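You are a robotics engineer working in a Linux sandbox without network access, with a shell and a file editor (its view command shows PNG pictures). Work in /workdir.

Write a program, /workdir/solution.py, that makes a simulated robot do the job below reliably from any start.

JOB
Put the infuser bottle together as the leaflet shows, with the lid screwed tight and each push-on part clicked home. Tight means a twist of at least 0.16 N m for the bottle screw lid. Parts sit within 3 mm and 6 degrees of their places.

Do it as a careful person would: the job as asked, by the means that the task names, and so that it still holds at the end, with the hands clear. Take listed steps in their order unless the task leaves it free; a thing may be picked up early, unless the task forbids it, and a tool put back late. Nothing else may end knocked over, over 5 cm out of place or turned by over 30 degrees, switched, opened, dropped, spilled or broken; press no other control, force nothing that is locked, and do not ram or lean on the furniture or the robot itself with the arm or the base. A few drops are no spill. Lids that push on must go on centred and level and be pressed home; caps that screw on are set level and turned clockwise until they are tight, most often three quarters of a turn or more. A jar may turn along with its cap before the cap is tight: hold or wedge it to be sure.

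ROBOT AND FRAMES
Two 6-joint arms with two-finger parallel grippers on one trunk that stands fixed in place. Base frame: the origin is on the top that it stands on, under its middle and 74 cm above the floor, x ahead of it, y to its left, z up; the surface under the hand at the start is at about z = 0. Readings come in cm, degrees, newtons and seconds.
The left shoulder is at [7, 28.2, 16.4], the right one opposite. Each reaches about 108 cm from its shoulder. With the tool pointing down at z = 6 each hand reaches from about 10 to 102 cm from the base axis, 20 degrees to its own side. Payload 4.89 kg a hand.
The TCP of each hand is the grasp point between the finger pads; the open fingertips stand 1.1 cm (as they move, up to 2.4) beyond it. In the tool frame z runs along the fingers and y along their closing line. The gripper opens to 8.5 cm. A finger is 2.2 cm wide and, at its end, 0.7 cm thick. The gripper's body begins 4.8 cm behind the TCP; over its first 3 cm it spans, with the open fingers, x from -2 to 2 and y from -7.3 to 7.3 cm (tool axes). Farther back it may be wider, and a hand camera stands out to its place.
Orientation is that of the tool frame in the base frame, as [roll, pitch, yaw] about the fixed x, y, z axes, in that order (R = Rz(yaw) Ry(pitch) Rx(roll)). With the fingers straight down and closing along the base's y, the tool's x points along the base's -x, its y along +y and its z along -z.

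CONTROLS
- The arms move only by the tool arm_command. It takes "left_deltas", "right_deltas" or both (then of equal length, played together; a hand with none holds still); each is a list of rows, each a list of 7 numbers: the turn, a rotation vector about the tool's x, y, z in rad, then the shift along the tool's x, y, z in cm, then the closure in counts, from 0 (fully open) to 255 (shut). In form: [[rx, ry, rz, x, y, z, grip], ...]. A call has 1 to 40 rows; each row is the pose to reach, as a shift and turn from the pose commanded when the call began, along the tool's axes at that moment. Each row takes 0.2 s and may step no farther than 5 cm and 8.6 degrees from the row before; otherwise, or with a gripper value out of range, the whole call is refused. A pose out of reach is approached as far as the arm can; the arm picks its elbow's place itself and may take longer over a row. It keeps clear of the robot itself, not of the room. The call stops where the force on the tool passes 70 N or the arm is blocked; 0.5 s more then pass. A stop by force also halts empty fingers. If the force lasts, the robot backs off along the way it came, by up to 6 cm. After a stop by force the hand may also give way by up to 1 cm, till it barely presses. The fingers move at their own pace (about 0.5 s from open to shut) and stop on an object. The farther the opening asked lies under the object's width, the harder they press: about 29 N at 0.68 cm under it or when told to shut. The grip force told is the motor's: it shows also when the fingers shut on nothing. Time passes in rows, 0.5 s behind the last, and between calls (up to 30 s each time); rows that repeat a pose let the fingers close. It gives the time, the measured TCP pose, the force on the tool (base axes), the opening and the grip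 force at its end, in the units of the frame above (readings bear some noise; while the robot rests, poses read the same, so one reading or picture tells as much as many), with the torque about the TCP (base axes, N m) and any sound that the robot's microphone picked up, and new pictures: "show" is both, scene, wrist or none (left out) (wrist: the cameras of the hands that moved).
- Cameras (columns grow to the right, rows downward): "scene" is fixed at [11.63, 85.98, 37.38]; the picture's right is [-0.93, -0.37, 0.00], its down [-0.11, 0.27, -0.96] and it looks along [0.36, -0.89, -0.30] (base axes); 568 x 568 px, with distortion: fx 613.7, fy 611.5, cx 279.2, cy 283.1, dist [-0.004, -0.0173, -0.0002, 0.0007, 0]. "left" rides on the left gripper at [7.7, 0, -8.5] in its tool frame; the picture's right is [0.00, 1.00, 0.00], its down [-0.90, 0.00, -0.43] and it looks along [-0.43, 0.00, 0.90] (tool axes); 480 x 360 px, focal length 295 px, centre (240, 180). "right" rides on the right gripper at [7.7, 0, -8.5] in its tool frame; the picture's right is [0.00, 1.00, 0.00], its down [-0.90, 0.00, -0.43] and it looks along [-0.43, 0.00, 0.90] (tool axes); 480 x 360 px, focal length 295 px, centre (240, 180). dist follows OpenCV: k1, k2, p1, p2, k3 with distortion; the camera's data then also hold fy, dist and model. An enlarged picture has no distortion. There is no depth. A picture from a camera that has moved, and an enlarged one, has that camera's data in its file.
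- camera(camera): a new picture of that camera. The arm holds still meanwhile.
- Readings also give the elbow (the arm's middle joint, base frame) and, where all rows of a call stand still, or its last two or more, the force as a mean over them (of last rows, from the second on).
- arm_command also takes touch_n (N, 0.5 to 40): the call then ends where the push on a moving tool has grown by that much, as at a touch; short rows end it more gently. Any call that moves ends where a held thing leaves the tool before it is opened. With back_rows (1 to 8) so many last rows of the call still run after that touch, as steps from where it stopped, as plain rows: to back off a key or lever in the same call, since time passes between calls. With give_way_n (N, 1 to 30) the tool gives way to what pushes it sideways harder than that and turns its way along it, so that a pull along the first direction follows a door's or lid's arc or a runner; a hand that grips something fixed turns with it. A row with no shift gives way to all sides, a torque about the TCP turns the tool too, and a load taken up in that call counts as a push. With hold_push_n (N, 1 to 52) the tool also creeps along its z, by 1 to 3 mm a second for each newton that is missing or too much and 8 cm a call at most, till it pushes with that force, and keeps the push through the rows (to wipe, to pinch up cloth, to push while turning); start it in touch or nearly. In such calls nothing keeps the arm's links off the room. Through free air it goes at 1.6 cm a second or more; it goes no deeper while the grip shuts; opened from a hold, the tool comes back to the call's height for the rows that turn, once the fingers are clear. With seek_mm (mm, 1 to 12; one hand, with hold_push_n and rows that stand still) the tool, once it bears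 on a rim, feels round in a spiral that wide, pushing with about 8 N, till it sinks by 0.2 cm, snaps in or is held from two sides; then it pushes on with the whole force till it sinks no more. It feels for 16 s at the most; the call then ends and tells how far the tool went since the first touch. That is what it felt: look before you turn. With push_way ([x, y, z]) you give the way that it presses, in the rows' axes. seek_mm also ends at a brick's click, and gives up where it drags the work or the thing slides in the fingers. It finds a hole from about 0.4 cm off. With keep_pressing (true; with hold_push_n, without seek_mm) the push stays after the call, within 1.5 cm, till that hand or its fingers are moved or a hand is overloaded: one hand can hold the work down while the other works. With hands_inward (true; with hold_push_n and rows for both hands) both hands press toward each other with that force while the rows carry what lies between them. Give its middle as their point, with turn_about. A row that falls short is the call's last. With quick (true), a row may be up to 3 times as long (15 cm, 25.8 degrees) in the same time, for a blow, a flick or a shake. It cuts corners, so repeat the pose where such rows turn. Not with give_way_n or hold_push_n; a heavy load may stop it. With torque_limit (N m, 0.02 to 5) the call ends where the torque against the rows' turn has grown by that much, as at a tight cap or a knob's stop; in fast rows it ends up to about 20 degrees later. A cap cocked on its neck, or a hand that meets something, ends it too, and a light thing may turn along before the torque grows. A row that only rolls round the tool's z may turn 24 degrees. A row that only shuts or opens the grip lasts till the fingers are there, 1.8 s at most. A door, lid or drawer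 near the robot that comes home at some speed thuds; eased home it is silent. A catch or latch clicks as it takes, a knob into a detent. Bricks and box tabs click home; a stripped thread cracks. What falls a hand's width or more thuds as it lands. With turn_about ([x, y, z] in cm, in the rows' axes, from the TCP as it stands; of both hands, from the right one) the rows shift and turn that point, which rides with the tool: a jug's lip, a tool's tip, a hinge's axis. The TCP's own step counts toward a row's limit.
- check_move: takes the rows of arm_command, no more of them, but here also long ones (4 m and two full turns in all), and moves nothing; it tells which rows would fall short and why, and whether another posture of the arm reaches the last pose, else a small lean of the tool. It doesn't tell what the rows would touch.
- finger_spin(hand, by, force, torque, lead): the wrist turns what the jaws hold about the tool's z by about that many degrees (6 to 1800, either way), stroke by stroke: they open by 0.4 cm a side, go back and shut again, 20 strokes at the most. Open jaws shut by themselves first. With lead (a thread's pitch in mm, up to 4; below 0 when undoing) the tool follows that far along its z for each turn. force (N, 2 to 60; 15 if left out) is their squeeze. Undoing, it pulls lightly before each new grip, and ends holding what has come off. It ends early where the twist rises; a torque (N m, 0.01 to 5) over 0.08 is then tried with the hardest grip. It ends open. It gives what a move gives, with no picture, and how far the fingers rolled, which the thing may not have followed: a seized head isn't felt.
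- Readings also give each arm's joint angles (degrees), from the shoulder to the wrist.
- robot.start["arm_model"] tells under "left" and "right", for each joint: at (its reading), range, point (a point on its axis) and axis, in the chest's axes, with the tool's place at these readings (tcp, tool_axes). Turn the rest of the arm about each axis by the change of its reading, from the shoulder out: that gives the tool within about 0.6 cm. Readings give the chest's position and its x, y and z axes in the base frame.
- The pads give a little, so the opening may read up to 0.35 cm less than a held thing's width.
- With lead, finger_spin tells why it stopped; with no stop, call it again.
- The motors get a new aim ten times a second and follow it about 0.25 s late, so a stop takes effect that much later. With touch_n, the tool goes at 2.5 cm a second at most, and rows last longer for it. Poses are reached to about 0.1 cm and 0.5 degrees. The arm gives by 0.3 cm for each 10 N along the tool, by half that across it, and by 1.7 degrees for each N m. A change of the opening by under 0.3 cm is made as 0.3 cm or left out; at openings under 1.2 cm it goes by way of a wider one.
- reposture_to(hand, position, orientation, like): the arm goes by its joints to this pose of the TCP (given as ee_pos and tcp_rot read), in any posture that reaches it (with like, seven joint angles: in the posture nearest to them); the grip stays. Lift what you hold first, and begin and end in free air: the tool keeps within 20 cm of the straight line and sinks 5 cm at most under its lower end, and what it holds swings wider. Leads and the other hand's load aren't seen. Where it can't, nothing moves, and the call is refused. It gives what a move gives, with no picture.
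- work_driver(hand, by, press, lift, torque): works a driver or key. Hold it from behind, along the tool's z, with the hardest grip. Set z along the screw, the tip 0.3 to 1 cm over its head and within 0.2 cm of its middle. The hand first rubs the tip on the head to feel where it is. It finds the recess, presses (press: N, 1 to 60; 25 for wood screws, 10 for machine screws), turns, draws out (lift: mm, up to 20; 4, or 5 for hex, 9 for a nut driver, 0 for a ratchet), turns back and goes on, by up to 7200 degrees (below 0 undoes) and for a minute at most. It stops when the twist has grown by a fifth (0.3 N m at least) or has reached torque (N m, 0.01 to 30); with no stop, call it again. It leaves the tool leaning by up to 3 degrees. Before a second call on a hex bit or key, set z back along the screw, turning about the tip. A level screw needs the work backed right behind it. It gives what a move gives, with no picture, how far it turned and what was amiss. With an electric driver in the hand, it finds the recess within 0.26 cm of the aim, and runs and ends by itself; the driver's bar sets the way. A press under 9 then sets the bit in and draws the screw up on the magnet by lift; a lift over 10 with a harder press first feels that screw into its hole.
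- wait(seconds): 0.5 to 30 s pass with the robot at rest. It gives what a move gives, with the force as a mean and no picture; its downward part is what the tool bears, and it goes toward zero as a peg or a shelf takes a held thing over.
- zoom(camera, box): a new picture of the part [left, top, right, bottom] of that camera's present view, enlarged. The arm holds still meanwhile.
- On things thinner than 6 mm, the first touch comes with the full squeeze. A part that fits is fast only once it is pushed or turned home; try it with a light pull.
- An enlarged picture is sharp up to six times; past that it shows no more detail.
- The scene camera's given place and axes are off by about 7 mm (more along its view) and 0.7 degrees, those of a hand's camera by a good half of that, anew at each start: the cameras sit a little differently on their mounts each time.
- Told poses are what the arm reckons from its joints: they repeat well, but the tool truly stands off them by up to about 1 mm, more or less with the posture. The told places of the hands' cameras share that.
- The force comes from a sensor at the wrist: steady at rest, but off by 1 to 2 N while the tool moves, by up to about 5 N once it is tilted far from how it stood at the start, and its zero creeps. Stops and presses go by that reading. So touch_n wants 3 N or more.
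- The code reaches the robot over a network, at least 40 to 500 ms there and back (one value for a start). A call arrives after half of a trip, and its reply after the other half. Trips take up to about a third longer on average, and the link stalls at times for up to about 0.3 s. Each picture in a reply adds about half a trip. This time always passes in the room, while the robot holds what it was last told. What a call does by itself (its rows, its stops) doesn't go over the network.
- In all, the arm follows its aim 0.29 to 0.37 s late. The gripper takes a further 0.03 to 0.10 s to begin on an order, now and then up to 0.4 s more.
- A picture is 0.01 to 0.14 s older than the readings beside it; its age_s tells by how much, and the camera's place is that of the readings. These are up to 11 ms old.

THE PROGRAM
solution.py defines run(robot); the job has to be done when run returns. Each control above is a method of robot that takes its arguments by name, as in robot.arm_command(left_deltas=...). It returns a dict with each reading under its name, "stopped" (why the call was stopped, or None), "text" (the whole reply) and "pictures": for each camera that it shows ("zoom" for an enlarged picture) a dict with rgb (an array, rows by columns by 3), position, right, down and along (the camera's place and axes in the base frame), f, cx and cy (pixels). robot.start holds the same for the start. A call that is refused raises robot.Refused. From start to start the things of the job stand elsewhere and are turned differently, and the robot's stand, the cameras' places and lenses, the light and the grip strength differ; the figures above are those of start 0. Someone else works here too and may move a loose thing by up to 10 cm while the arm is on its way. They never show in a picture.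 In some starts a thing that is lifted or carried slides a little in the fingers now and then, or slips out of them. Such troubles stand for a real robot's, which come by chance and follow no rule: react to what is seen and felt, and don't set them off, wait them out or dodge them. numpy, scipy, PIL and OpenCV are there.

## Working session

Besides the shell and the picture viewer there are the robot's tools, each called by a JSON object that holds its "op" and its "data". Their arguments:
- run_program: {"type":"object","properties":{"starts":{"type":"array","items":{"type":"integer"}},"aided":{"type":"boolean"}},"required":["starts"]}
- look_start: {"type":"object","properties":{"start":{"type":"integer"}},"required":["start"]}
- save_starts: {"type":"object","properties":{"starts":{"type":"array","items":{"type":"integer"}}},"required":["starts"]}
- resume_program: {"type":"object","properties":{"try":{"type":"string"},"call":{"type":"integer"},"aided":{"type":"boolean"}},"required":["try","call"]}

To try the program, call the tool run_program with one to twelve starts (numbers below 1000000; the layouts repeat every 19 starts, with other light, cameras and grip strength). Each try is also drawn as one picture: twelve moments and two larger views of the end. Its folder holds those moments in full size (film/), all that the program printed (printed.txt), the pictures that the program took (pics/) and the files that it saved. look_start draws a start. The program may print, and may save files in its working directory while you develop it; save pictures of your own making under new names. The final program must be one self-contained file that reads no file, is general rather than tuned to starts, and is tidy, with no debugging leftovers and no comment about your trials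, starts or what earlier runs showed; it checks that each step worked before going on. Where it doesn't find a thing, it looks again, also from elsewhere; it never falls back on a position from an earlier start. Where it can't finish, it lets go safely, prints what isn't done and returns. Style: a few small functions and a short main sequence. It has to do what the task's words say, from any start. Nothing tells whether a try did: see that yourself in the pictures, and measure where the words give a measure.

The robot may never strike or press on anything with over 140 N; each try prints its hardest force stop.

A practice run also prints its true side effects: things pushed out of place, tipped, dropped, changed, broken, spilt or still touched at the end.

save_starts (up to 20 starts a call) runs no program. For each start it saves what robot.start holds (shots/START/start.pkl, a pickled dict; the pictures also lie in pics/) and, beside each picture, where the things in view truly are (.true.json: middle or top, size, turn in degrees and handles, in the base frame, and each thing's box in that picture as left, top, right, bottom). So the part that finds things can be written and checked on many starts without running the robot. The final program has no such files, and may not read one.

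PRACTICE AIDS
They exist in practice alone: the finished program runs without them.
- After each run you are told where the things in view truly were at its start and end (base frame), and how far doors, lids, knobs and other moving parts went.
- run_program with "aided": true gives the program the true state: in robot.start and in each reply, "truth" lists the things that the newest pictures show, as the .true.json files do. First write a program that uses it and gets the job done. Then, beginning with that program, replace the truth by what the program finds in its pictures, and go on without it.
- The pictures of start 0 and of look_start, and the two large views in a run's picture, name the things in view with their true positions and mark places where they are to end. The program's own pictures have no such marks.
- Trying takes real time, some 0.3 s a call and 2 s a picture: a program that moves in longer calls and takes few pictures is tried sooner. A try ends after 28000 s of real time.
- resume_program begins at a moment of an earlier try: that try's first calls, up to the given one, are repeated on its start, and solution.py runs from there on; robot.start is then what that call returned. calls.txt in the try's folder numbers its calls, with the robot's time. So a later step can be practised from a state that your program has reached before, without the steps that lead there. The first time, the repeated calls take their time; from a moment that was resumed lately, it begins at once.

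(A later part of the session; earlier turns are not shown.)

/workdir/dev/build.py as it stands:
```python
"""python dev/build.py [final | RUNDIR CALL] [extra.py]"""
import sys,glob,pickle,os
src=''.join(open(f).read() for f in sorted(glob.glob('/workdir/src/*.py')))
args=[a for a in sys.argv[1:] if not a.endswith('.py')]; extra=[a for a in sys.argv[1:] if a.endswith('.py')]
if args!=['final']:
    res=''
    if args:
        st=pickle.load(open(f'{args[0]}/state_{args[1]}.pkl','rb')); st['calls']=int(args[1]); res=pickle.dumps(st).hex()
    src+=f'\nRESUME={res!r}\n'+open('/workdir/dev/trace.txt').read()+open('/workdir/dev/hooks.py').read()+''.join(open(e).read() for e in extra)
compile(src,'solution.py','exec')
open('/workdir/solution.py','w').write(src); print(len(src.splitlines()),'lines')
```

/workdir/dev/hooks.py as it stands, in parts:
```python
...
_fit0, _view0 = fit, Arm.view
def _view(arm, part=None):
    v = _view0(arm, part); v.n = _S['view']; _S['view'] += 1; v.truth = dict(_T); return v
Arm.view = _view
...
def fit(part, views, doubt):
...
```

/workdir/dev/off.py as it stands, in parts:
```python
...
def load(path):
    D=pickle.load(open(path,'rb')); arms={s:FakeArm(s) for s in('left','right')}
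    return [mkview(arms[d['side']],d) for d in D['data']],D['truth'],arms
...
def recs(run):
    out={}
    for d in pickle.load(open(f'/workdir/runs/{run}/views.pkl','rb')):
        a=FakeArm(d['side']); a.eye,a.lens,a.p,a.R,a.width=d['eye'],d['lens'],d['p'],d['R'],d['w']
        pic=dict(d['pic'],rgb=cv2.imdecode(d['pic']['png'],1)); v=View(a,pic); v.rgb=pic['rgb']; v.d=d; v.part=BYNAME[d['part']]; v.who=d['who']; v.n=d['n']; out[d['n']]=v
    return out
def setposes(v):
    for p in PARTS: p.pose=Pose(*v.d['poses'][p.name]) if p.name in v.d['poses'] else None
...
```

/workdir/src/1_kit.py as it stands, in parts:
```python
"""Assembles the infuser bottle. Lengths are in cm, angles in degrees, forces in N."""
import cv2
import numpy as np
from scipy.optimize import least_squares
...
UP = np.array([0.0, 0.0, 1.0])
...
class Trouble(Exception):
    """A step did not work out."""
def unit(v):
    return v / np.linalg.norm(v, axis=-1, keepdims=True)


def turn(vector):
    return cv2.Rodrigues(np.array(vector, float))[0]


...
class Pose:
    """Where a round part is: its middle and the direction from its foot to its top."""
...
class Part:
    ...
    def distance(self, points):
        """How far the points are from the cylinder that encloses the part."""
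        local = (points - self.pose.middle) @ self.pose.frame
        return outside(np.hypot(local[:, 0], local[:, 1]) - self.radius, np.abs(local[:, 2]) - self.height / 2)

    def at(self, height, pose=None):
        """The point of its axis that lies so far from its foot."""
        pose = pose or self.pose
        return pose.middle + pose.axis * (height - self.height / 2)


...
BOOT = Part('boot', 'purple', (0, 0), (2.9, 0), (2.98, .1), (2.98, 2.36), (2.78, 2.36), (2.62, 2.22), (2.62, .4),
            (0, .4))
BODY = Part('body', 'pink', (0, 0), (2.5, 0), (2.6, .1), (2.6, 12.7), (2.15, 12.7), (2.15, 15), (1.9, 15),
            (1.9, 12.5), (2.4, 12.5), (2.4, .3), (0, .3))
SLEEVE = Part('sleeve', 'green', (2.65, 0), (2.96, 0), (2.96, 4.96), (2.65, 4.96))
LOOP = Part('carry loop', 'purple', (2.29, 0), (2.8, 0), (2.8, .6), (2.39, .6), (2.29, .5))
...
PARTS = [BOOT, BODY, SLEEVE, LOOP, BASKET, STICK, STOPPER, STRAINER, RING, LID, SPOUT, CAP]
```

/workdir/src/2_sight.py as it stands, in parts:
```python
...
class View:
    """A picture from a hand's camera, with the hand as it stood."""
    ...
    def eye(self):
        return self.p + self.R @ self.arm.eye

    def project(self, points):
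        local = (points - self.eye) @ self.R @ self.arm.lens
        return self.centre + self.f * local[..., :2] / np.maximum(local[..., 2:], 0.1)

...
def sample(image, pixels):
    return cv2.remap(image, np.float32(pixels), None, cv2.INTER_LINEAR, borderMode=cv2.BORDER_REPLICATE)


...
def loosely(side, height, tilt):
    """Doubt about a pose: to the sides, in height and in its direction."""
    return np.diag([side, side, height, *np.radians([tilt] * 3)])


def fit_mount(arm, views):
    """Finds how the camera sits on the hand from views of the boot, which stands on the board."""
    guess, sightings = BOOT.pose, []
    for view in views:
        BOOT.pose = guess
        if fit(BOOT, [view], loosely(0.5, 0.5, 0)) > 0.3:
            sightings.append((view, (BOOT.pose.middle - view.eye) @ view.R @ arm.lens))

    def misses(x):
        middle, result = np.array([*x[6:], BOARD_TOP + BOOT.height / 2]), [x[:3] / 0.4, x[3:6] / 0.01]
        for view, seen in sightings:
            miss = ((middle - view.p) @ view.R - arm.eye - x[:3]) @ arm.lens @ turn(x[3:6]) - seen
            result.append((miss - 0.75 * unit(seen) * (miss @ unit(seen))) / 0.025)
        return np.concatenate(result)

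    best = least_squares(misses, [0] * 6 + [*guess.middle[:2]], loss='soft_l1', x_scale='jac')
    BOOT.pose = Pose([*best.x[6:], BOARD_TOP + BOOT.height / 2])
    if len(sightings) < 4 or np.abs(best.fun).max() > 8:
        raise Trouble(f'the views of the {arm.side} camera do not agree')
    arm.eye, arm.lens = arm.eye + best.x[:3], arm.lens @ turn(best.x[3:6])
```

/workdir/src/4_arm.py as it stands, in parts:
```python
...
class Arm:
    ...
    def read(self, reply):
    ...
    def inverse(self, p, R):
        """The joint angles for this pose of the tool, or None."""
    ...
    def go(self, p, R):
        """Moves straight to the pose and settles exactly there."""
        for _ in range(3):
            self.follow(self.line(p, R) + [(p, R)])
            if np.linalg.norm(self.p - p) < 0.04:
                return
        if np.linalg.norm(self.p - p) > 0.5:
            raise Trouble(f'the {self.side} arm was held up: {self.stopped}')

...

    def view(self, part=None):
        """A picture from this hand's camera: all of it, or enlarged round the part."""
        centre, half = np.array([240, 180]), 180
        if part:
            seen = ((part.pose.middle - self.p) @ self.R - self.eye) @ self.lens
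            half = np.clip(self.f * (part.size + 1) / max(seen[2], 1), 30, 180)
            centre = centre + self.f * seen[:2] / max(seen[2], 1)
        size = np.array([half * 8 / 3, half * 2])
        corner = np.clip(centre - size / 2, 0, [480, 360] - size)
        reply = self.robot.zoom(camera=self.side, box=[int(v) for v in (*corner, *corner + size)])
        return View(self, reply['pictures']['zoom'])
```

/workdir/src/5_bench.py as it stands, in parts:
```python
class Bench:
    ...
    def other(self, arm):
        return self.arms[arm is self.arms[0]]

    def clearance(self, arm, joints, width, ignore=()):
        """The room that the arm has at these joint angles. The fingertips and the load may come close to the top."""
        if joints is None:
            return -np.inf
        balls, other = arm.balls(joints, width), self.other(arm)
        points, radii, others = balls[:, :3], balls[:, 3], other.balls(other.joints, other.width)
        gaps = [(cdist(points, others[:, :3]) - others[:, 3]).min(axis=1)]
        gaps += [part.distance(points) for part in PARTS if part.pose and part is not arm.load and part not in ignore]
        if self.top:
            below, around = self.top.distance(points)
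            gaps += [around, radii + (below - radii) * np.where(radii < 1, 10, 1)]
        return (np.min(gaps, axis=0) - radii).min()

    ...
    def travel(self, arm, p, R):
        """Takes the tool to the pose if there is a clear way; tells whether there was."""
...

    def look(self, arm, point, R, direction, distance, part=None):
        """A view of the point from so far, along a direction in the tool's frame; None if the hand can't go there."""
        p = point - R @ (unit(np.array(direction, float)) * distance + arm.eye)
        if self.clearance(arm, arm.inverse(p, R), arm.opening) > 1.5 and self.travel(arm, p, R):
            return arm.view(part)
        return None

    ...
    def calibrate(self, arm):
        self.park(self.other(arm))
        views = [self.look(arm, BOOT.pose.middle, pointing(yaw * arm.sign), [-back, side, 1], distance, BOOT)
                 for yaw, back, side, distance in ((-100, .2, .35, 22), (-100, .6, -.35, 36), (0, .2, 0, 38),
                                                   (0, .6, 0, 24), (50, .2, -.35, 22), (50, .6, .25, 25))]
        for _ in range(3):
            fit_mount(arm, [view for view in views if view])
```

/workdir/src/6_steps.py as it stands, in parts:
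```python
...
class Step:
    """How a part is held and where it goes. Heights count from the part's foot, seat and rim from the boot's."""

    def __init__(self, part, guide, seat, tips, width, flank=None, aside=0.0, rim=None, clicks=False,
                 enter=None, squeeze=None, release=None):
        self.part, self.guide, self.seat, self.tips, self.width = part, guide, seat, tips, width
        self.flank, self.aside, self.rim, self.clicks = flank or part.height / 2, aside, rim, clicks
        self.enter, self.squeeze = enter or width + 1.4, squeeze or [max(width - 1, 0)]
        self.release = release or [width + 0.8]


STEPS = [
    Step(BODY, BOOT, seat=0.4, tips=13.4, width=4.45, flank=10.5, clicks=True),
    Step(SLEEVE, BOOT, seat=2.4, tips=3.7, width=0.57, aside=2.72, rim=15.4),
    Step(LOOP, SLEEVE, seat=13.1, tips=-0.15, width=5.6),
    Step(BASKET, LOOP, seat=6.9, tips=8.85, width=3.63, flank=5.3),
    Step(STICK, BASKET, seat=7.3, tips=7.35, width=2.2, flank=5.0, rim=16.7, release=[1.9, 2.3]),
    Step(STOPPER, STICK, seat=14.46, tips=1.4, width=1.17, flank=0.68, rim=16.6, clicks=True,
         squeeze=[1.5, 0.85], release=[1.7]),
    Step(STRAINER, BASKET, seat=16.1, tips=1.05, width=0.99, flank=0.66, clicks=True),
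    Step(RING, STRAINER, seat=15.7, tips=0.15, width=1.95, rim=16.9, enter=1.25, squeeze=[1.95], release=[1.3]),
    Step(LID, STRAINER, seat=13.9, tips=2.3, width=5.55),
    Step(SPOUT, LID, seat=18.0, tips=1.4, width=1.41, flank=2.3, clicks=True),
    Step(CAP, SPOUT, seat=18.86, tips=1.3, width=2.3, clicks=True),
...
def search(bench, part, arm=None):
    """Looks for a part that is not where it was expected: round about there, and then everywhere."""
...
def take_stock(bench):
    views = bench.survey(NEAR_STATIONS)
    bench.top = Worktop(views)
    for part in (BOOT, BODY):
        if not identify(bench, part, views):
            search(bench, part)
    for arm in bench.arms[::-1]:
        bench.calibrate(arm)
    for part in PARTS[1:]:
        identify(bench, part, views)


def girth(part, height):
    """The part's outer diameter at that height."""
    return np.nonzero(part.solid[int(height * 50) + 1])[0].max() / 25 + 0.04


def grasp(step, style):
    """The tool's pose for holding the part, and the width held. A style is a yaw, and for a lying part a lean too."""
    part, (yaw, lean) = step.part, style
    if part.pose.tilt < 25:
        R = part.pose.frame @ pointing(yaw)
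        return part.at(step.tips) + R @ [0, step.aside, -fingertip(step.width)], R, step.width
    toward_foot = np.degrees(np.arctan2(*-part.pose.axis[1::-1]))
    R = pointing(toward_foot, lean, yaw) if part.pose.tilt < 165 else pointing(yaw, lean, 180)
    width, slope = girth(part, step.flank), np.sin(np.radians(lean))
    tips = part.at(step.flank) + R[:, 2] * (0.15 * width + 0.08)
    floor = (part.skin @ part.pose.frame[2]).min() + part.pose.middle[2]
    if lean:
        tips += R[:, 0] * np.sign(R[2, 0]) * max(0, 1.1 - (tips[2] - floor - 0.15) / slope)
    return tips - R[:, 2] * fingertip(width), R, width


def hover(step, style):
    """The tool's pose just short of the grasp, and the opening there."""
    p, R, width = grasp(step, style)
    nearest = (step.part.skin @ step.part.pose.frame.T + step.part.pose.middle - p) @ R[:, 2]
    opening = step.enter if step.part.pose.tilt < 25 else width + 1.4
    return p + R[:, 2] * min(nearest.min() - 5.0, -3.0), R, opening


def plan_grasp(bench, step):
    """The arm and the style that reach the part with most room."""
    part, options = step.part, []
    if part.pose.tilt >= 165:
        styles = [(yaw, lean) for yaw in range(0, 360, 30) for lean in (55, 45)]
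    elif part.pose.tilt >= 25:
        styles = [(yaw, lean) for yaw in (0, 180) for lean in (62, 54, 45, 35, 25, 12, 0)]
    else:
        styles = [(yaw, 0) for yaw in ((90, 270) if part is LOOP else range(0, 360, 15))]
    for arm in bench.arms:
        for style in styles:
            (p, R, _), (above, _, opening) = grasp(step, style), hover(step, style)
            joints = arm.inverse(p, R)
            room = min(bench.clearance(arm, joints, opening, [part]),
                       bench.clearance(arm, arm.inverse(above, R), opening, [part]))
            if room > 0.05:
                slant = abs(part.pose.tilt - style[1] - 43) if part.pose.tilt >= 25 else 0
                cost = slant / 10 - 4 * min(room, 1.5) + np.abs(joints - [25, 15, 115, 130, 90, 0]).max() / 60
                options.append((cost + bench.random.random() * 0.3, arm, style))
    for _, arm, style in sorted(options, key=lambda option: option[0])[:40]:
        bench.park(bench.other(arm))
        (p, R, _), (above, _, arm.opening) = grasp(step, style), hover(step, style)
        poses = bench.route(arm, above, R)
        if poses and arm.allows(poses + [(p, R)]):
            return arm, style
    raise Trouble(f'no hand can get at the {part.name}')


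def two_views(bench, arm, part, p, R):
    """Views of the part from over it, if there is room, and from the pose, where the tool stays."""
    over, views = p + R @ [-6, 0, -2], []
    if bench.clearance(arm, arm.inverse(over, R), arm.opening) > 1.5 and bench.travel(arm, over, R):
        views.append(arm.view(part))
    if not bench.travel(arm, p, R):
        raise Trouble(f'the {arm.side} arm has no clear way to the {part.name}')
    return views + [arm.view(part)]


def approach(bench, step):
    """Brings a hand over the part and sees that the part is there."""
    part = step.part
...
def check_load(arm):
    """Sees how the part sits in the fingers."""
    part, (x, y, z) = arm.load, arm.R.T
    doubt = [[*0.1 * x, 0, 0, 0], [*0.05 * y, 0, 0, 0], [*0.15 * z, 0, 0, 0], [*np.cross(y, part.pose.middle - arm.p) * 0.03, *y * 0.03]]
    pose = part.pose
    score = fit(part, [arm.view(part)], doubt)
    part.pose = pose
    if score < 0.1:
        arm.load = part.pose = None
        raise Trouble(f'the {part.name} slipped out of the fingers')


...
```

View /workdir/tmp/a.png

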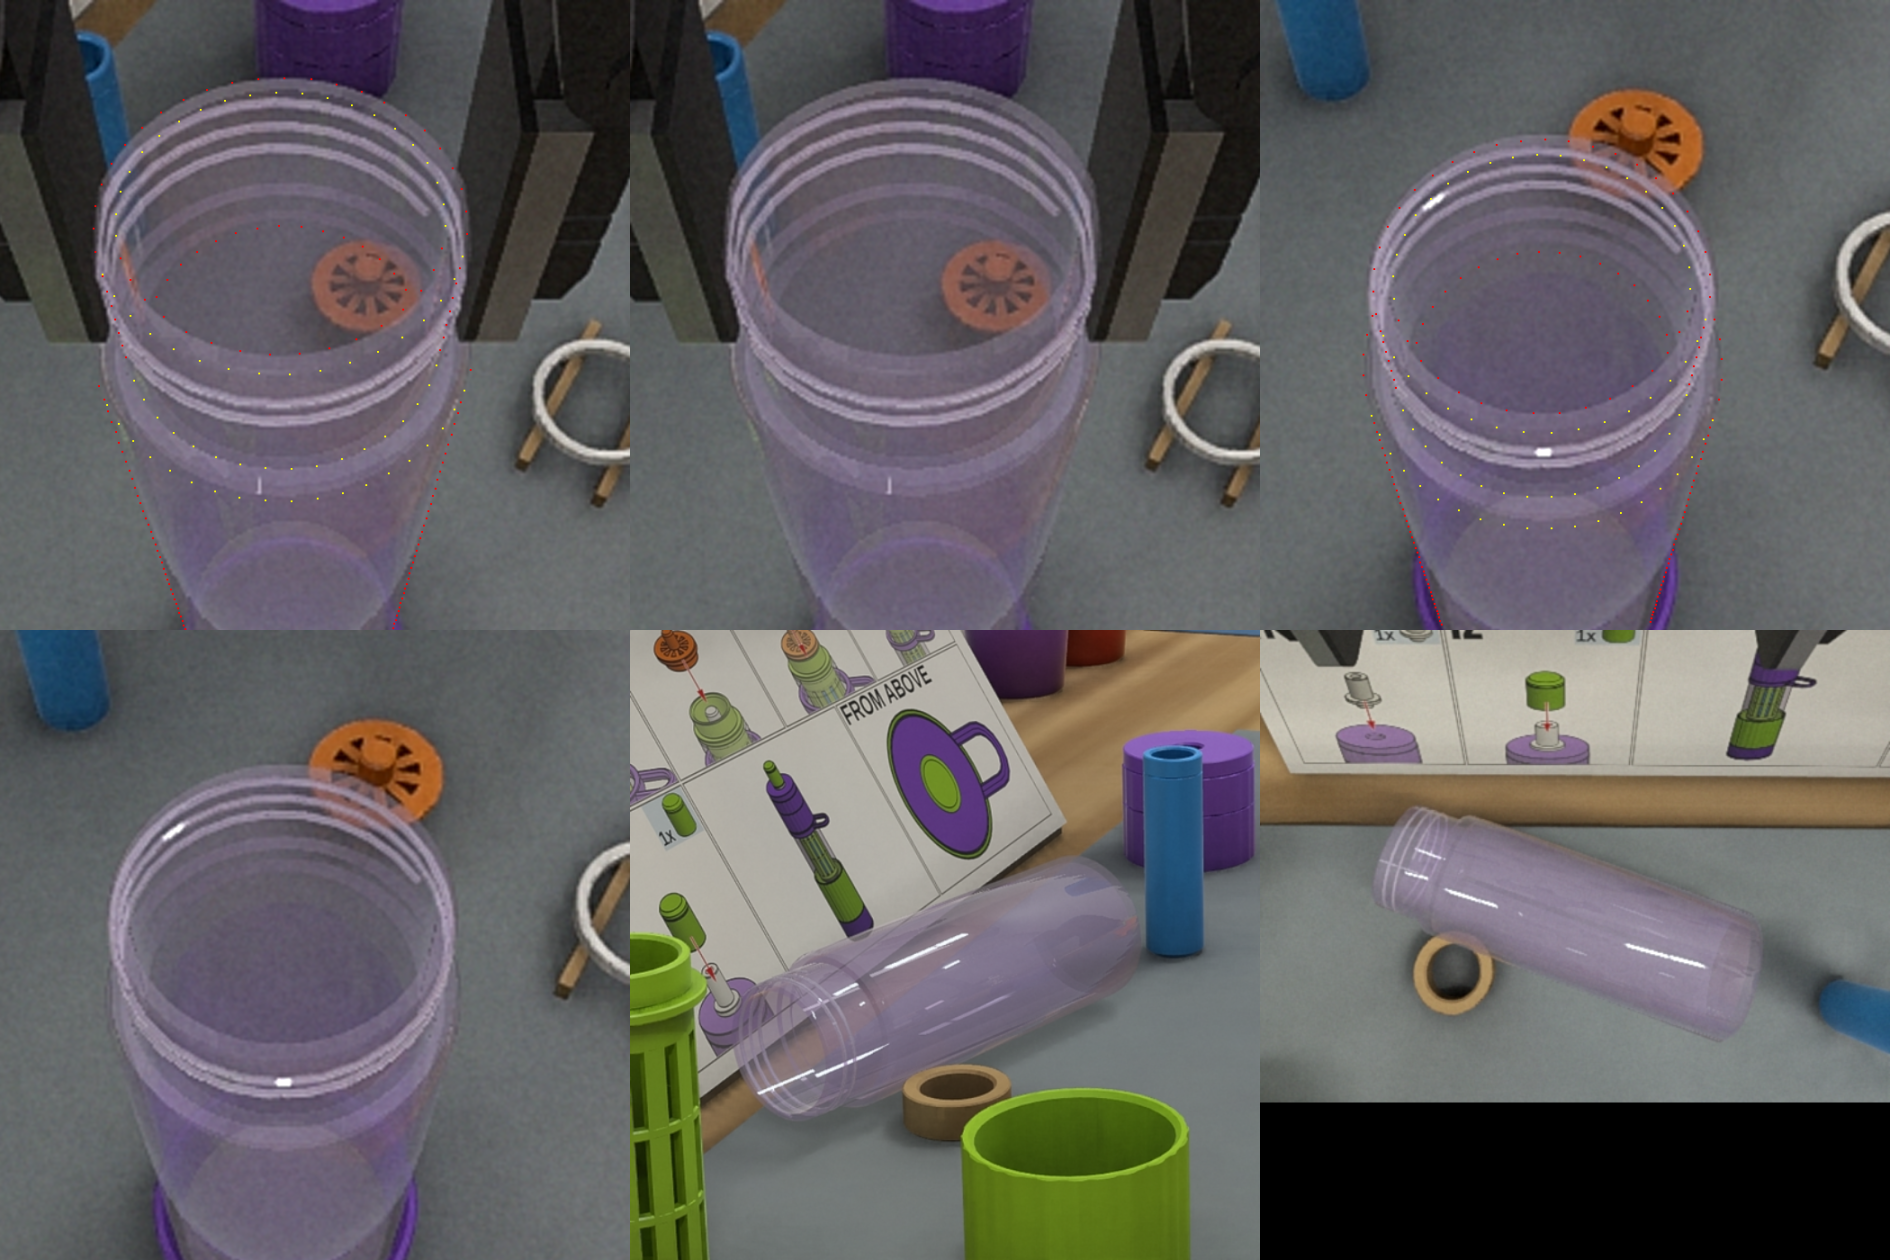

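```bash
cd /workdir && cat > tmp/t7.py <<'E'
exec(open('/workdir/dev/off.py').read())
def rawview(pic):
    class Ar: pass
    a=Ar(); a.side='x'; a.eye=np.array([0,0,50.]); a.lens=np.eye(3); a.R=np.array([pic['right'],pic['down'],pic['along']]).T
    u,_,vt=np.linalg.svd(a.R); a.R=u@vt; a.p=pic['position']-a.R@a.eye; a.width=8
    v=View(a,pic); v.rgb=pic['rgb']; v.shows=lambda P,v=v:((v.project(P)>1)&(v.project(P)<[478,358])).all(1); return v
# radial/height maps of edge strength for known poses
sets=[]
for run,groups in(('026_start16',((20,21),(25,26))),('026_start10',((20,21),(25,26)))):
    V=recs(run)
    for g in groups:
        vs=[V[n] for n in g]; setposes(vs[0]); t=vs[1].d['truth']['body']; BODY.pose=Pose(t['centre']); fit(BODY,vs,loosely(.05,.001,0)); print(BODY.pose.middle-t['centre']); sets.append((vs,BODY.pose))
rs=np.arange(1.6,2.8,.02); zs=np.arange(-.4,15.5,.04)
def emap(v,pose,arc):
    out=np.zeros((len(zs),len(rs))); e=v.eye-pose.middle; a0=np.arctan2(e[1],e[0]); a=a0+arc
    u=np.c_[np.cos(a),np.sin(a),0*a]; gx=cv2.Sobel(v.log,-1,1,0)/8; gy=cv2.Sobel(v.log,-1,0,1)/8
    for i,z in enumerate(zs):
        P=pose.middle+UP*(z-7.5)+rs[:,None,None]*u; px=v.project(P); t=unit(v.project(P+.01*np.cross(UP,u))-px); n=t[...,::-1]*[-1,1]
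        g=sample(gx,px)*n[...,:1]+sample(gy,px)*n[...,1:]; out[i]=np.linalg.norm(g.mean(1),axis=1)
    return out
M=0
for vs,pose in sets:
    for v in vs:
        for k in range(8): M=M+np.minimum(emap(v,pose,np.radians(k*45+np.linspace(0,45,15))),.03)
def peaks(z0,z1):
    S=M[(zs>=z0)&(zs<z1)]; Z=zs[(zs>=z0)&(zs<z1)]; D=cv2.dilate(S,np.ones((5,5)))
    return [(round(rs[j],2),round(Z[i],2),round(S[i,j],2)) for i,j in sorted(zip(*np.nonzero(S>=D)),key=lambda t:-S[t])[:8]]
print(peaks(14.6,15.5)); print(peaks(12,13.5)); print(peaks(-.4,1))
im=np.vstack([M[zs>11.5][::-1],M[zs<1.2][::-1]]); cv2.imwrite('tmp/a.png',cv2.resize(np.uint8(im/im.max()*255),None,fx=4,fy=8,interpolation=cv2.INTER_NEAREST))
# wall radius
for vs,pose in sets:
    v=vs[1]; e=v.eye-pose.middle; a0=np.arctan2(e[1],e[0]); gx=cv2.Sobel(v.log,-1,1,0)/8; gy=cv2.Sobel(v.log,-1,0,1)/8; r2=np.arange(2.2,2.8,.02); o=0
    for s in(-1,1):
        a=a0+s*np.arccos(r2/np.hypot(*e[:2])); P=pose.middle+(r2[:,None]*np.c_[np.cos(a),np.sin(a),0*a])[:,None]+UP*np.linspace(-3,3,30)[:,None]
        px=v.project(P); t=unit(v.project(P+.01*UP)-px); n=t[...,::-1]*[-1,1]; o=o+np.linalg.norm((sample(gx,px)*n[...,:1]+sample(gy,px)*n[...,1:]).mean(1),axis=1)
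    print('wall',r2[np.argmax(o)],(o*1000).round())
E
python tmp/t7.py
```

```text
[-0.04 -0.    0.  ]
[-0.01 -0.03  0.  ]
[ 0.   -0.01  0.  ]
[0.01 0.01 0.  ]
[(np.float64(2.18), np.float64(15.0), np.float64(1.92)), (np.float64(1.98), np.float64(14.96), np.float64(1.9)), (np.float64(2.26), np.float64(14.68), np.float64(1.9)), (np.float64(2.04), np.float64(14.68), np.float64(1.9)), (np.float64(2.2), np.float64(14.68), np.float64(1.86)), (np.float64(2.02), np.float64(15.24), np.float64(1.82)), (np.float64(2.14), np.float64(15.32), np.float64(1.82)), (np.float64(1.82), np.float64(15.2), np.float64(1.45))]
[(np.float64(2.32), np.float64(13.48), np.float64(1.87)), (np.float64(2.42), np.float64(13.36), np.float64(1.87)), (np.float64(2.5), np.float64(12.76), np.float64(1.85)), (np.float64(2.26), np.float64(12.8), np.float64(1.85)), (np.float64(2.54), np.float64(13.0), np.float64(1.8)), (np.float64(2.56), np.float64(13.16), np.float64(1.78)), (np.float64(2.36), np.float64(13.04), np.float64(1.78)), (np.float64(2.42), np.float64(12.48), np.float64(1.77))]
[(np.float64(2.4), np.float64(0.52), np.float64(1.82)), (np.float64(2.46), np.float64(0.44), np.float64(1.81)), (np.float64(2.5), np.float64(0.04), np.float64(1.79)), (np.float64(2.52), np.float64(-0.08), np.float64(1.79)), (np.float64(2.52), np.float64(-0.4), np.float64(1.74)), (np.float64(2.34), np.float64(-0.0), np.float64(1.72)), (np.float64(2.74), np.float64(1.0), np.float64(1.35)), (np.float64(2.74), np.float64(0.68), np.float64(1.29))]
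wall 2.5800000000000005 [19. 22. 25. 29. 33. 38. 42. 41. 36. 28. 21. 17. 16. 16. 23. 36. 52. 69. 84. 90. 86. 70. 48. 27. 16. 13. 12. 11.  9.  7.]
wall 2.6000000000000005 [ 27.  29.  31.  36.  41.  45.  48.  49.  48.  45.  39.  31.  23.  13.  10.  31.  63. 106. 154. 191. 205. 186. 141.  84.  41.  36.  47.  52.  56.  58.]
wall 2.6000000000000005 [11. 12. 14. 15. 16. 17. 17. 16. 16. 14. 13. 14. 15. 14. 15. 21. 30. 40. 50. 60. 64. 61. 53. 40. 27. 17. 10.  7.  5.  4.]
wall 2.6000000000000005 [ 23.  28.  34.  39.  43.  46.  49.  52.  52.  46.  32.  17.  10.  13.  11.  24.  49.  83. 117. 141. 147. 134. 105.  70.  48.  41.  45.  51.  56.  61.]
```

```bash
cd /workdir && python - <<'E'
def sub(p,*pairs):
    s=open(p).read()
    for a,b in pairs:
        assert s.count(a)==1,(p,a,s.count(a)); s=s.replace(a,b)
    open(p,'w').write(s)
sub('src/1_kit.py',('''(2.6, .1), (2.6, 12.7), (2.15, 12.7), (2.15, 15), (1.9, 15),
            (1.9, 12.5), (2.4, 12.5), (2.4, .3), (0, .3))''','''(2.6, .1), (2.6, 12.72), (2.18, 12.72), (2.18, 15), (1.97, 15),
            (1.97, 12.5), (2.33, 12.5), (2.33, .4), (0, .4))'''))
sub('src/2_sight.py',('''def fit_mount(arm, views):
    """Finds how the camera sits on the hand from views of the boot, which stands on the board."""''','''def fit_mount(arm, views):
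    """Finds how the camera sits on the hand from views of the boot on the board; tells whether they agree."""'''),
('''    if len(sightings) < 4 or np.abs(best.fun).max() > 8:
        raise Trouble(f'the views of the {arm.side} camera do not agree')
    arm.eye, arm.lens = arm.eye + best.x[:3], arm.lens @ turn(best.x[3:6])
''','''    arm.eye, arm.lens = arm.eye + best.x[:3], arm.lens @ turn(best.x[3:6])
    return len(sightings) >= 4 and np.abs(best.fun).max() < 5
'''))
sub('src/4_arm.py',('''    def view(self, part=None):
        """A picture from this hand's camera: all of it, or enlarged round the part."""
        centre, half = np.array([240, 180]), 180
        if part:
            seen = ((part.pose.middle - self.p) @ self.R - self.eye) @ self.lens
            half = np.clip(self.f * (part.size + 1) / max(seen[2], 1), 30, 180)
''','''    def view(self, point=None, size=0.0):
        """A picture from this hand's camera: all of it, or enlarged to show so much round the point."""
        centre, half = np.array([240, 180]), 180
        if size:
            seen = ((point - self.p) @ self.R - self.eye) @ self.lens
            half = np.clip(self.f * size / max(seen[2], 1), 30, 180)
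'''))
sub('src/5_bench.py',('''        """The room that the arm has at these joint angles. The fingertips and the load may come close to the top."""''',
'''        """The room that the arm has at these joint angles. The fingertips and the load may come close to the top.

        Parts to ignore may be touched by the fingers; an arm to ignore will be out of the way.
        """'''),
('''        gaps = [(cdist(points, others[:, :3]) - others[:, 3]).min(axis=1)]
        gaps += [part.distance(points) for part in PARTS if part.pose and part is not arm.load and part not in ignore]
''','''        gaps = [(cdist(points, others[:, :3]) - others[:, 3]).min(axis=1) + 99 * (other in ignore)]
        gaps += [part.distance(points) + 99 * (part in ignore) * (radii < 1.6)
                 for part in PARTS if part.pose and part is not arm.load]
'''),
('''direction, distance, part=None):''','''direction, distance, size=0.0):'''),
('''            return arm.view(part)''','''            return arm.view(point, size)'''),
('''[-back, side, 1], distance, BOOT)''','''[-back, side, 1], distance, 4.5)'''),
('''        for _ in range(3):
            fit_mount(arm, [view for view in views if view])
''','''        return [fit_mount(arm, [view for view in views if view]) for _ in range(3)][-1]
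'''))
sub('src/6_steps.py',
('''        bench.calibrate(arm)
''','''        if not bench.calibrate(arm):
            search(bench, BOOT, arm)
            if not bench.calibrate(arm):
                raise Trouble(f'the views of the {arm.side} camera do not agree')
'''),
('width, flank=None, aside','width, flanks=None, aside'),
('''self.flank, self.aside, self.rim, self.clicks = flank or part.height / 2, aside''','''self.flanks, self.aside, self.rim, self.clicks = flanks or [part.height / 2], aside'''),
('flank=10.5','flanks=[10.5, 11.3, 9, 7.5, 14.2, 5.5]'),('flank=5.3','flanks=[5.3, 4, 2.5]'),('flank=5.0','flanks=[5, 6.5, 3.5]'),('flank=0.68','flanks=[0.68]'),('flank=0.66','flanks=[0.66]'),('flank=2.3','flanks=[2.3]'),
('Step(SLEEVE, BOOT','Step(SLEEVE, BODY'),('Step(LOOP, SLEEVE, seat=13.1, tips=-0.15','Step(LOOP, BODY, seat=13.1, tips=0.08'),
('width + 1.4, squeeze','width + 1.2, squeeze'),
('''A style is a yaw, and for a lying part a lean too."""
    part, (yaw, lean) = step.part, style''','''A style is a yaw, a lean and a height on the part."""
    part, (yaw, lean, height) = step.part, style'''),
('part.at(step.tips) + R @','part.at(height) + R @'),
('girth(part, step.flank)','girth(part, height)'),('part.at(step.flank)','part.at(height)'),
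('else width + 1.4\n','else width + 1.1\n'),
('''[(yaw, lean) for yaw in range(0, 360, 30) for lean in (55, 45)]''','''product(range(0, 360, 30), (55, 45), step.flanks[:1])'''),
('''[(yaw, lean) for yaw in (0, 180) for lean in (62, 54, 45, 35, 25, 12, 0)]''','''product((0, 180), (62, 54, 45, 35, 25, 12, 0), step.flanks)'''),
('''[(yaw, 0) for yaw in ((90, 270) if part is LOOP else range(0, 360, 15))]
    for arm in bench.arms:
        for style in styles:
''','''product((45, 60, 75, 90, 105, 120, 135, 225, 240, 255, 270, 285, 300, 315) if part is LOOP else range(0, 360, 15), [0], [step.tips])
    for style in styles:
        for arm in bench.arms:
'''),
('''            room = min(bench.clearance(arm, joints, opening, [part]),
                       bench.clearance(arm, arm.inverse(above, R), opening, [part]))
''','''            room = min(bench.clearance(arm, arm.inverse(q, R), opening, [part, bench.other(arm)])
                       for q in np.linspace(p, above, 3))
'''),
('''                slant = abs(part.pose.tilt - style[1] - 43) if part.pose.tilt >= 25 else 0
''','''                slant = abs(part.pose.tilt - style[1] - 45) + 4 * abs(style[2] - step.flanks[0]) if part.pose.tilt >= 25 else 0
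'''),
('''def two_views(bench, arm, part, p, R):
    """Views of the part from over it, if there is room, and from the pose, where the tool stays."""
    over, views = p + R @ [-6, 0, -2], []
    if bench.clearance(arm, arm.inverse(over, R), arm.opening) > 1.5 and bench.travel(arm, over, R):
        views.append(arm.view(part))
    if not bench.travel(arm, p, R):
        raise Trouble(f'the {arm.side} arm has no clear way to the {part.name}')
    return views + [arm.view(part)]
''','''def two_views(bench, arm, part, p, R):
    """Views of the part from a little way off, if there is room, and from the pose, where the tool stays."""
    upper = part.pose.tilt < 25 and part.height > 4 * part.radius
    subject, views = (part.at(part.height - 1), part.radius + 1.8) if upper else (part.pose.middle, part.size + 1), []
    for shift in ([-6, 0, -2], [-3, 5, -2], [-3, -5, -2], [3, 0, -5]):
        if bench.clearance(arm, arm.inverse(p + R @ shift, R), arm.opening) > 1.5 and bench.travel(arm, p + R @ shift, R):
            views.append(arm.view(*subject))
            break
    if not bench.travel(arm, p, R):
        raise Trouble(f'the {arm.side} arm has no clear way to the {part.name}')
    return views + [arm.view(*subject)]
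'''),
('[arm.view(part)], doubt','[arm.view(pose.middle, part.size + 0.7)], doubt'),
)
sub('src/1_kit.py',('import cv2\n','from itertools import product\n\nimport cv2\n'))
sub('dev/hooks.py',('''def _view(arm, part=None):
    v = _view0(arm, part);''','''def _view(arm, *a):
    v = _view0(arm, *a);'''))
E
cat > dev/sub.py <<'E'
def sub(p,*pairs):
    s=open(p).read()
    for a,b in pairs:
        assert s.count(a)==1,(p,a,s.count(a)); s=s.replace(a,b)
    open(p,'w').write(s)
E
python - <<'E'
import json,glob
for n in range(19):
    T={t['name']:t for f in glob.glob(f'/workdir/shots/{n}/pics/*.true.json') for t in json.load(open(f))['things']}
    print(n,len(T),[(k[-7:],t['centre'],t['yaw'],t['tilt']) for k,t in T.items() if t['tilt']>3], 'missing',[k for k in ('bottle boot','grip sleeve','carry loop','infuser basket','ice stick','ice stick stopper','strainer','seal ring','bottle screw lid','drinking spout','spout cap','bottle body','bottle work board') if k not in T])
E
```

```text
0 16 [('le body', [45.5, 6.8, 3.5], 65.0, 90)] missing ['bottle boot', 'bottle work board']
1 16 [(' basket', [30.7, 43.8, 2.0], -168.0, 87), ('le body', [30.7, 0.9, 3.5], -131.0, 90)] missing ['bottle boot', 'drinking spout']
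2 16 [(' basket', [49.0, 32.7, 2.0], -85.0, 87), ('le body', [39.2, 22.6, 3.5], 163.0, 90)] missing ['bottle boot', 'drinking spout', 'bottle work board']
3 16 [('le body', [34.0, 5.3, 3.5], 0.0, 90)] missing []
4 16 [('le body', [43.4, 11.2, 3.5], -18.0, 90)] missing []
5 16 [('le body', [39.4, 14.6, 3.5], -124.0, 90)] missing ['bottle boot']
6 16 [('le body', [38.1, 22.0, 3.5], -166.0, 90), ('stopper', [35.4, -36.3, 0.9], -155.0, 115)] missing ['drinking spout']
7 16 [('le body', [38.3, 4.9, 3.5], 92.0, 90)] missing []
8 15 [('le body', [45.4, 14.3, 3.5], -90.0, 90)] missing ['drinking spout']
9 16 [('le body', [40.4, 0.1, 3.5], 150.0, 90)] missing ['bottle boot']
10 16 [] missing ['bottle boot']
11 16 [('le body', [32.5, 12.8, 3.5], 141.0, 90)] missing []
12 15 [('le body', [38.3, 10.2, 3.5], 69.0, 90)] missing ['drinking spout']
13 14 [('le body', [43.6, -12.7, 3.5], 124.0, 90)] missing ['bottle boot', 'drinking spout']
14 16 [('le body', [32.0, 17.9, 3.5], 166.0, 90)] missing []
15 16 [('le body', [42.6, 11.2, 3.5], 174.0, 90)] missing ['bottle boot']
16 16 [] missing []
17 16 [('le body', [44.9, -13.6, 3.5], -50.0, 90)] missing []
18 13 [(' basket', [30.3, 38.2, 2.1], 0.0, 87), ('le body', [40.3, 6.7, 3.5], 121.0, 90)] missing ['bottle boot', 'carry loop', 'bottle work board']
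```

```bash
cd /workdir && python dev/build.py && cat > dev/show.py <<'E'
"""python dev/show.py RUN [tail] : compact digest of each try's log"""
import sys,glob,re
n=int(sys.argv[2]) if len(sys.argv)>2 else 6
for d in sorted(glob.glob(f'/workdir/runs/{sys.argv[1]}*'),key=lambda d:int(d.split('start')[1])):
    L=open(d+'/log.txt').read().splitlines(); done=[l.split('= mount ')[1].split(' [')[0] for l in L if '= mount' in l and l.endswith('True')]
    print('==',d.split('/')[-1],len(done),'done, last',done[-1:] ,L[-1])
    for l in L[:-1]:
        if '! mount' in l or '> search' in l: print('   *',l[:150])
    if len(done)<11:
        for l in [l for l in L[:-1] if l.strip()][-n:] if n else []: print('    ',l[:190])
E
```

```text
1190 lines
```

{"op": "run_program", "data": {"starts": [10,16,0,8,3,2], "aided": true}}

```text
start 10: the program ran to its end; ended at 304 s after 249 calls; force stops 0; side effects: none; picture: runs/027_start10/film.png
truly, at the start (base frame, cm): grip sleeve middle [32.0, 10.9, 3.4], turned -156.0 degrees; carry loop middle [24.0, 22.2, 2.0], turned -90.0 degrees; infuser basket middle [31.8, 26.9, 5.8], turned -99.0 degrees; ice stick middle [44.7, -0.6, 4.8], turned 112.0 degrees; seal ring middle [24.0, -18.0, 2.0], turned -90.0 degrees; bottle body middle [41.0, 15.0, 8.4], turned -90.0 degrees; ice stick stopper middle [38.6, -33.2, 1.9], turned -101.0 degrees; strainer middle [32.5, -18.0, 2.6], turned -90.0 degrees; bottle screw lid middle [38.4, -1.1, 3.3], turned 70.0 degrees; drinking spout middle [18.8, -21.6, 2.3], turned 60.0 degrees; spout cap middle [31.5, -26.7, 2.1], turned 47.0 degrees; bottle leaflet middle [59.8, -6.0, 13.3], turned -90.0 degrees; purple stock tumbler middle [63.0, -52.5, 4.5],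 turned 90.0 degrees; red stock tumbler middle [62.5, -61.0, 4.5], turned 90.0 degrees; bottle work board middle [32.5, -6.0, 1.1], turned -90.0 degrees; yellow stock tumbler middle [63.5, 40.5, 4.5], turned 90.0 degrees
truly, at the end (base frame, cm): grip sleeve middle [28.5, -6.1, 5.8], turned -174.0 degrees; carry loop middle [28.4, -7.6, 14.4], turned -92.0 degrees; infuser basket middle [28.5, -6.1, 12.7], turned -144.0 degrees; ice stick middle [44.7, -0.6, 4.8], turned 112.0 degrees; seal ring middle [24.0, -18.0, 2.0], turned -90.0 degrees; bottle body middle [28.5, -6.1, 8.8], turned -120.0 degrees; ice stick stopper middle [38.6, -33.2, 1.9], turned -101.0 degrees; strainer middle [32.5, -18.0, 2.6], turned -90.0 degrees; bottle screw lid middle [38.4, -1.1, 3.3], turned 70.0 degrees; drinking spout middle [18.8, -21.6, 2.3], turned 60.0 degrees; spout cap middle [31.5, -26.7, 2.1], turned 47.0 degrees; bottle leaflet middle [59.8, -6.0, 13.3], turned -90.0 degrees; bottle work board middle [32.5, -6.0, 1.1], turned -90.0 degrees; bottle boot middle [28.5, -6.1, 2.1], turned -90.0 degrees; purple stock tumbler middle [63.0, -52.5, 4.5], turned 90.0 degrees; red stock tumbler middle [62.5, -61.0, 4.5], turned 90.0 degrees
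EXC Trouble('the fingers missed the ice stick')

start 16: the program ran to its end; ended at 332 s after 235 calls; force stops 0; side effects: bt loop is still touched; picture: runs/027_start16/film.png
truly, at the start (base frame, cm): grip sleeve middle [32.0, 6.5, 3.4], turned -166.0 degrees; carry loop middle [29.0, 17.2, 2.0], turned -90.0 degrees; infuser basket middle [32.5, 25.6, 5.8], turned 162.0 degrees; ice stick middle [47.0, -21.8, 4.8], turned 49.0 degrees; seal ring middle [29.0, -23.0, 2.0], turned -90.0 degrees; bottle body middle [46.0, 10.0, 8.4], turned -90.0 degrees; ice stick stopper middle [40.6, -48.5, 1.9], turned -151.0 degrees; strainer middle [37.5, -23.0, 2.6], turned -90.0 degrees; bottle screw lid middle [44.4, -32.8, 3.3], turned -72.0 degrees; drinking spout middle [19.6, -22.5, 1.4], turned 73.0 degrees; spout cap middle [47.5, -4.9, 2.1], turned -50.0 degrees; bottle leaflet middle [64.8, -12.7, 13.3], turned -90.0 degrees; bottle work board middle [37.5, -11.0, 1.1], turned -90.0 degrees; bottle boot middle [33.5, -11.0, 2.1], turned -90.0 degrees; purple stock tumbler middle [68.0, -57.5, 4.5], turned 90.0 degrees; red stock tumbler middle [67.5, -66.0, 4.5], turned 90.0 degrees
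truly, at the end (base frame, cm): grip sleeve middle [33.6, -11.0, 5.8], turned -175.0 degrees; carry loop middle [33.7, -13.0, 18.6], turned -91.0 degrees; infuser basket middle [32.5, 25.6, 5.8], turned 162.0 degrees; ice stick middle [47.0, -21.8, 4.8], turned 49.0 degrees; seal ring middle [29.0, -23.0, 2.0], turned -90.0 degrees; bottle body middle [33.6, -11.0, 8.8], turned -121.0 degrees; ice stick stopper middle [40.6, -48.5, 1.9], turned -152.0 degrees; strainer middle [37.5, -23.0, 2.6], turned -90.0 degrees; bottle screw lid middle [44.4, -32.8, 3.3], turned -72.0 degrees; drinking spout middle [19.6, -22.5, 1.4], turned 73.0 degrees; spout cap middle [47.5, -4.9, 2.1], turned -50.0 degrees; bottle boot middle [33.6, -11.0, 2.1], turned -91.0 degrees; bottle work board middle [37.5, -11.0, 1.1], turned -90.0 degrees; bottle leaflet middle [64.8, -12.7, 13.3], turned -90.0 degrees; yellow stock tumbler middle [68.5, 35.5, 4.5], turned 90.0 degrees
EXC Trouble('the carry loop does not go in')

start 0: the program ran to its end; ended at 691 s after 402 calls; force stops 0; side effects: none; picture: runs/027_start0/film.png
truly, at the start (base frame, cm): grip sleeve middle [47.1, 25.8, 3.4], turned -168.0 degrees; carry loop middle [29.0, 32.2, 2.0], turned -90.0 degrees; infuser basket middle [37.8, 38.6, 5.8], turned -131.0 degrees; ice stick middle [39.4, 4.9, 4.8], turned 3.0 degrees; seal ring middle [29.0, -8.0, 2.0], turned -90.0 degrees; bottle body middle [45.5, 6.8, 3.5], turned 65.0 degrees; ice stick stopper middle [42.8, -22.3, 1.9], turned -136.0 degrees; strainer middle [37.5, -8.0, 2.6], turned -90.0 degrees; bottle screw lid middle [48.2, -4.0, 3.3], turned -3.0 degrees; drinking spout middle [20.6, -13.9, 1.4], turned 101.0 degrees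; spout cap middle [46.1, -17.6, 2.1], turned 38.0 degrees; yellow stock tumbler middle [68.5, 50.5, 4.5], turned 90.0 degrees; bottle leaflet middle [64.4, 5.2, 13.3], turned -89.0 degrees; blue stock tumbler middle [58.5, 57.5, 4.5], turned 90.0 degrees; green stock tumbler middle [67.0, 59.0, 4.5], turned 90.0 degrees; purple stock tumbler middle [68.0, -42.5, 4.5], turned 90.0 degrees
truly, at the end (base frame, cm): grip sleeve middle [47.1, 25.8, 3.4], turned -168.0 degrees; carry loop middle [29.0, 32.2, 2.0], turned -90.0 degrees; infuser basket middle [37.8, 38.6, 5.8], turned -131.0 degrees; ice stick middle [39.4, 4.9, 4.8], turned 3.0 degrees; bottle body middle [34.3, 22.2, 8.4], turned 146.0 degrees; ice stick stopper middle [42.8, -22.3, 1.9], turned -136.0 degrees; strainer middle [37.5, -8.0, 2.6], turned -90.0 degrees; bottle screw lid middle [48.2, -4.0, 3.3], turned -3.0 degrees; spout cap middle [46.1, -17.6, 2.1], turned 38.0 degrees; bottle boot middle [33.5, 4.0, 2.1], turned -90.0 degrees; bottle work board middle [37.5, 4.0, 1.1], turned -90.0 degrees; purple stock tumbler middle [68.0, -42.5, 4.5], turned 90.0 degrees; red stock tumbler middle [67.5, -51.0, 4.5], turned 90.0 degrees; bottle leaflet middle [65.4, 4.7, 13.3], turned -90.0 degrees
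looking for the body
EXC Trouble('the left arm has no clear way back')

start 8: the program ran to its end; ended at 619 s after 491 calls; force stops 0; side effects: bt flask is still touched; bt lid is still touched; picture: runs/027_start8/film.png
truly, at the start (base frame, cm): grip sleeve middle [41.9, -5.5, 3.4], turned 39.0 degrees; carry loop middle [24.0, 22.2, 2.0], turned -90.0 degrees; infuser basket middle [34.9, 29.1, 5.8], turned 109.0 degrees; ice stick middle [36.0, 5.8, 4.8], turned -132.0 degrees; seal ring middle [24.0, -18.0, 2.0], turned -90.0 degrees; bottle body middle [45.4, 14.3, 3.5], turned -90.0 degrees; ice stick stopper middle [41.7, -30.5, 1.9], turned -173.0 degrees; strainer middle [32.5, -18.0, 2.6], turned -90.0 degrees; bottle screw lid middle [40.8, -21.8, 3.3], turned 20.0 degrees; spout cap middle [33.9, -25.8, 2.1], turned -18.0 degrees; bottle leaflet middle [59.8, -6.0, 13.3], turned -90.0 degrees; purple stock tumbler middle [63.0, -52.5, 4.5], turned 90.0 degrees; red stock tumbler middle [62.5, -61.0, 4.5], turned 90.0 degrees; bottle work board middle [32.5, -6.0, 1.1], turned -90.0 degrees; bottle boot middle [28.5, -6.0, 2.1], turned -90.0 degrees
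truly, at the end (base frame, cm): grip sleeve middle [28.5, -5.9, 5.8], turned 29.0 degrees; carry loop middle [28.5, -7.5, 14.4], turned -87.0 degrees; infuser basket middle [28.6, -5.9, 12.7], turned 64.0 degrees; ice stick middle [28.7, -5.9, 12.1], turned -146.0 degrees; seal ring middle [28.6, -5.9, 16.9], turned -72.0 degrees; bottle body middle [28.5, -6.0, 8.8], turned 28.0 degrees; strainer middle [28.6, -5.9, 17.9], turned -75.0 degrees; bottle screw lid middle [44.1, -42.0, 28.1], turned 5.0 degrees; spout cap middle [33.9, -25.8, 2.1], turned -18.0 degrees; bottle boot middle [28.6, -6.0, 2.1], turned -90.0 degrees; bottle work board middle [32.5, -6.0, 1.1], turned -90.0 degrees; bottle leaflet middle [59.8, -6.0, 13.3], turned -90.0 degrees; purple stock tumbler middle [63.0, -52.5, 4.5], turned 90.0 degrees; red stock tumbler middle [62.5, -61.0, 4.5], turned 90.0 degrees
EXC Trouble('the right arm has no clear way to the strainer')

start 3: the program ran to its end; ended at 562 s after 486 calls; force stops 0; side effects: none; picture: runs/027_start3/film.png
truly, at the start (base frame, cm): grip sleeve middle [20.6, -0.3, 3.4], turned 175.0 degrees; carry loop middle [19.0, 17.2, 2.0], turned -90.0 degrees; infuser basket middle [34.6, 24.3, 5.8], turned -124.0 degrees; ice stick middle [35.5, -10.8, 4.8], turned -114.0 degrees; seal ring middle [19.0, -23.0, 2.0], turned -90.0 degrees; bottle body middle [34.0, 5.3, 3.5], turned 0.0 degrees; ice stick stopper middle [35.4, -37.0, 1.9], turned 18.0 degrees; strainer middle [27.5, -23.0, 2.6], turned -90.0 degrees; bottle screw lid middle [38.6, -20.3, 3.3], turned -180.0 degrees; drinking spout middle [12.7, -23.1, 2.3], turned 66.0 degrees; spout cap middle [32.4, -30.3, 2.1], turned 125.0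 degrees; bottle leaflet middle [54.3, -7.2, 13.3], turned -91.0 degrees; purple stock tumbler middle [58.0, -57.5, 4.5], turned 90.0 degrees; red stock tumbler middle [57.5, -66.0, 4.5], turned 90.0 degrees; bottle work board middle [27.5, -11.0, 1.1], turned -90.0 degrees; bottle boot middle [23.5, -11.0, 2.1], turned -90.0 degrees
truly, at the end (base frame, cm): grip sleeve middle [23.7, -11.0, 5.8], turned -178.0 degrees; carry loop middle [23.7, -12.5, 14.4], turned -90.0 degrees; infuser basket middle [23.7, -11.0, 12.7], turned -169.0 degrees; ice stick middle [23.7, -11.0, 12.1], turned -97.0 degrees; seal ring middle [19.0, -23.0, 2.0], turned -90.0 degrees; bottle body middle [23.6, -11.0, 8.8], turned 164.0 degrees; ice stick stopper middle [23.7, -11.0, 16.4], turned 78.0 degrees; strainer middle [23.7, -11.0, 17.9], turned -90.0 degrees; bottle screw lid middle [38.6, -20.3, 3.3], turned -180.0 degrees; drinking spout middle [12.7, -23.1, 2.3], turned 66.0 degrees; spout cap middle [32.4, -30.3, 2.1], turned 125.0 degrees; blue stock tumbler middle [48.5, 42.5, 4.5], turned 90.0 degrees; green stock tumbler middle [57.0, 44.0, 4.5], turned 90.0 degrees; yellow stock tumbler middle [58.5, 35.5, 4.5], turned 90.0 degrees; purple stock tumbler middle [58.0, -57.5, 4.5], turned 90.0 degrees; red stock tumbler middle [57.5, -66.0, 4.5], turned 90.0 degrees
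EXC Trouble('no hand can get at the seal ring')

start 2: the program ran to its end; ended at 289 s after 326 calls; force stops 0; side effects: none; picture: runs/027_start2/film.png
truly, at the start (base frame, cm): grip sleeve middle [28.4, 21.4, 3.4], turned -37.0 degrees; carry loop middle [19.0, 32.2, 2.0], turned -90.0 degrees; infuser basket middle [49.0, 32.7, 2.0], turned -85.0 degrees; ice stick middle [40.3, 14.1, 4.8], turned 61.0 degrees; seal ring middle [19.0, -8.0, 2.0], turned -90.0 degrees; bottle body middle [39.2, 22.6, 3.5], turned 163.0 degrees; ice stick stopper middle [30.4, -19.8, 1.9], turned 143.0 degrees; strainer middle [27.5, -8.0, 2.6], turned -90.0 degrees; bottle screw lid middle [38.8, 7.5, 3.3], turned 59.0 degrees; spout cap middle [40.3, -5.4, 2.1], turned 171.0 degrees; bottle leaflet middle [54.8, 4.0, 13.3], turned -90.0 degrees; yellow stock tumbler middle [58.5, 50.5, 4.5], turned 90.0 degrees; purple stock tumbler middle [58.0, -42.5, 4.5], turned 90.0 degrees; blue stock tumbler middle [48.5, 57.5, 4.5], turned 90.0 degrees; green stock tumbler middle [57.0, 59.0, 4.5], turned 90.0 degrees; red stock tumbler middle [57.5, -51.0, 4.5], turned 90.0 degrees
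truly, at the end (base frame, cm): grip sleeve middle [23.4, 3.9, 5.8], turned -68.0 degrees; infuser basket middle [49.0, 32.7, 2.0], turned -85.0 degrees; ice stick middle [40.3, 14.1, 4.8], turned 61.0 degrees; bottle body middle [23.4, 4.0, 8.8], turned 176.0 degrees; ice stick stopper middle [30.4, -19.8, 1.9], turned 143.0 degrees; strainer middle [27.5, -8.0, 2.6], turned -90.0 degrees; bottle screw lid middle [38.8, 7.5, 3.3], turned 59.0 degrees; spout cap middle [40.3, -5.4, 2.1], turned 171.0 degrees; purple stock tumbler middle [58.0, -42.5, 4.5], turned 90.0 degrees; blue stock tumbler middle [48.5, 57.5, 4.5], turned 90.0 degrees; red stock tumbler middle [57.5, -51.0, 4.5], turned 90.0 degrees; yellow stock tumbler middle [58.5, 50.5, 4.5], turned 90.0 degrees; green stock tumbler middle [57.0, 59.0, 4.5], turned 90.0 degrees; bottle leaflet middle [54.8, 4.0, 13.3], turned -90.0 degrees
looking for the sleeve
EXC Trouble('no hand can get at the carry loop')
```

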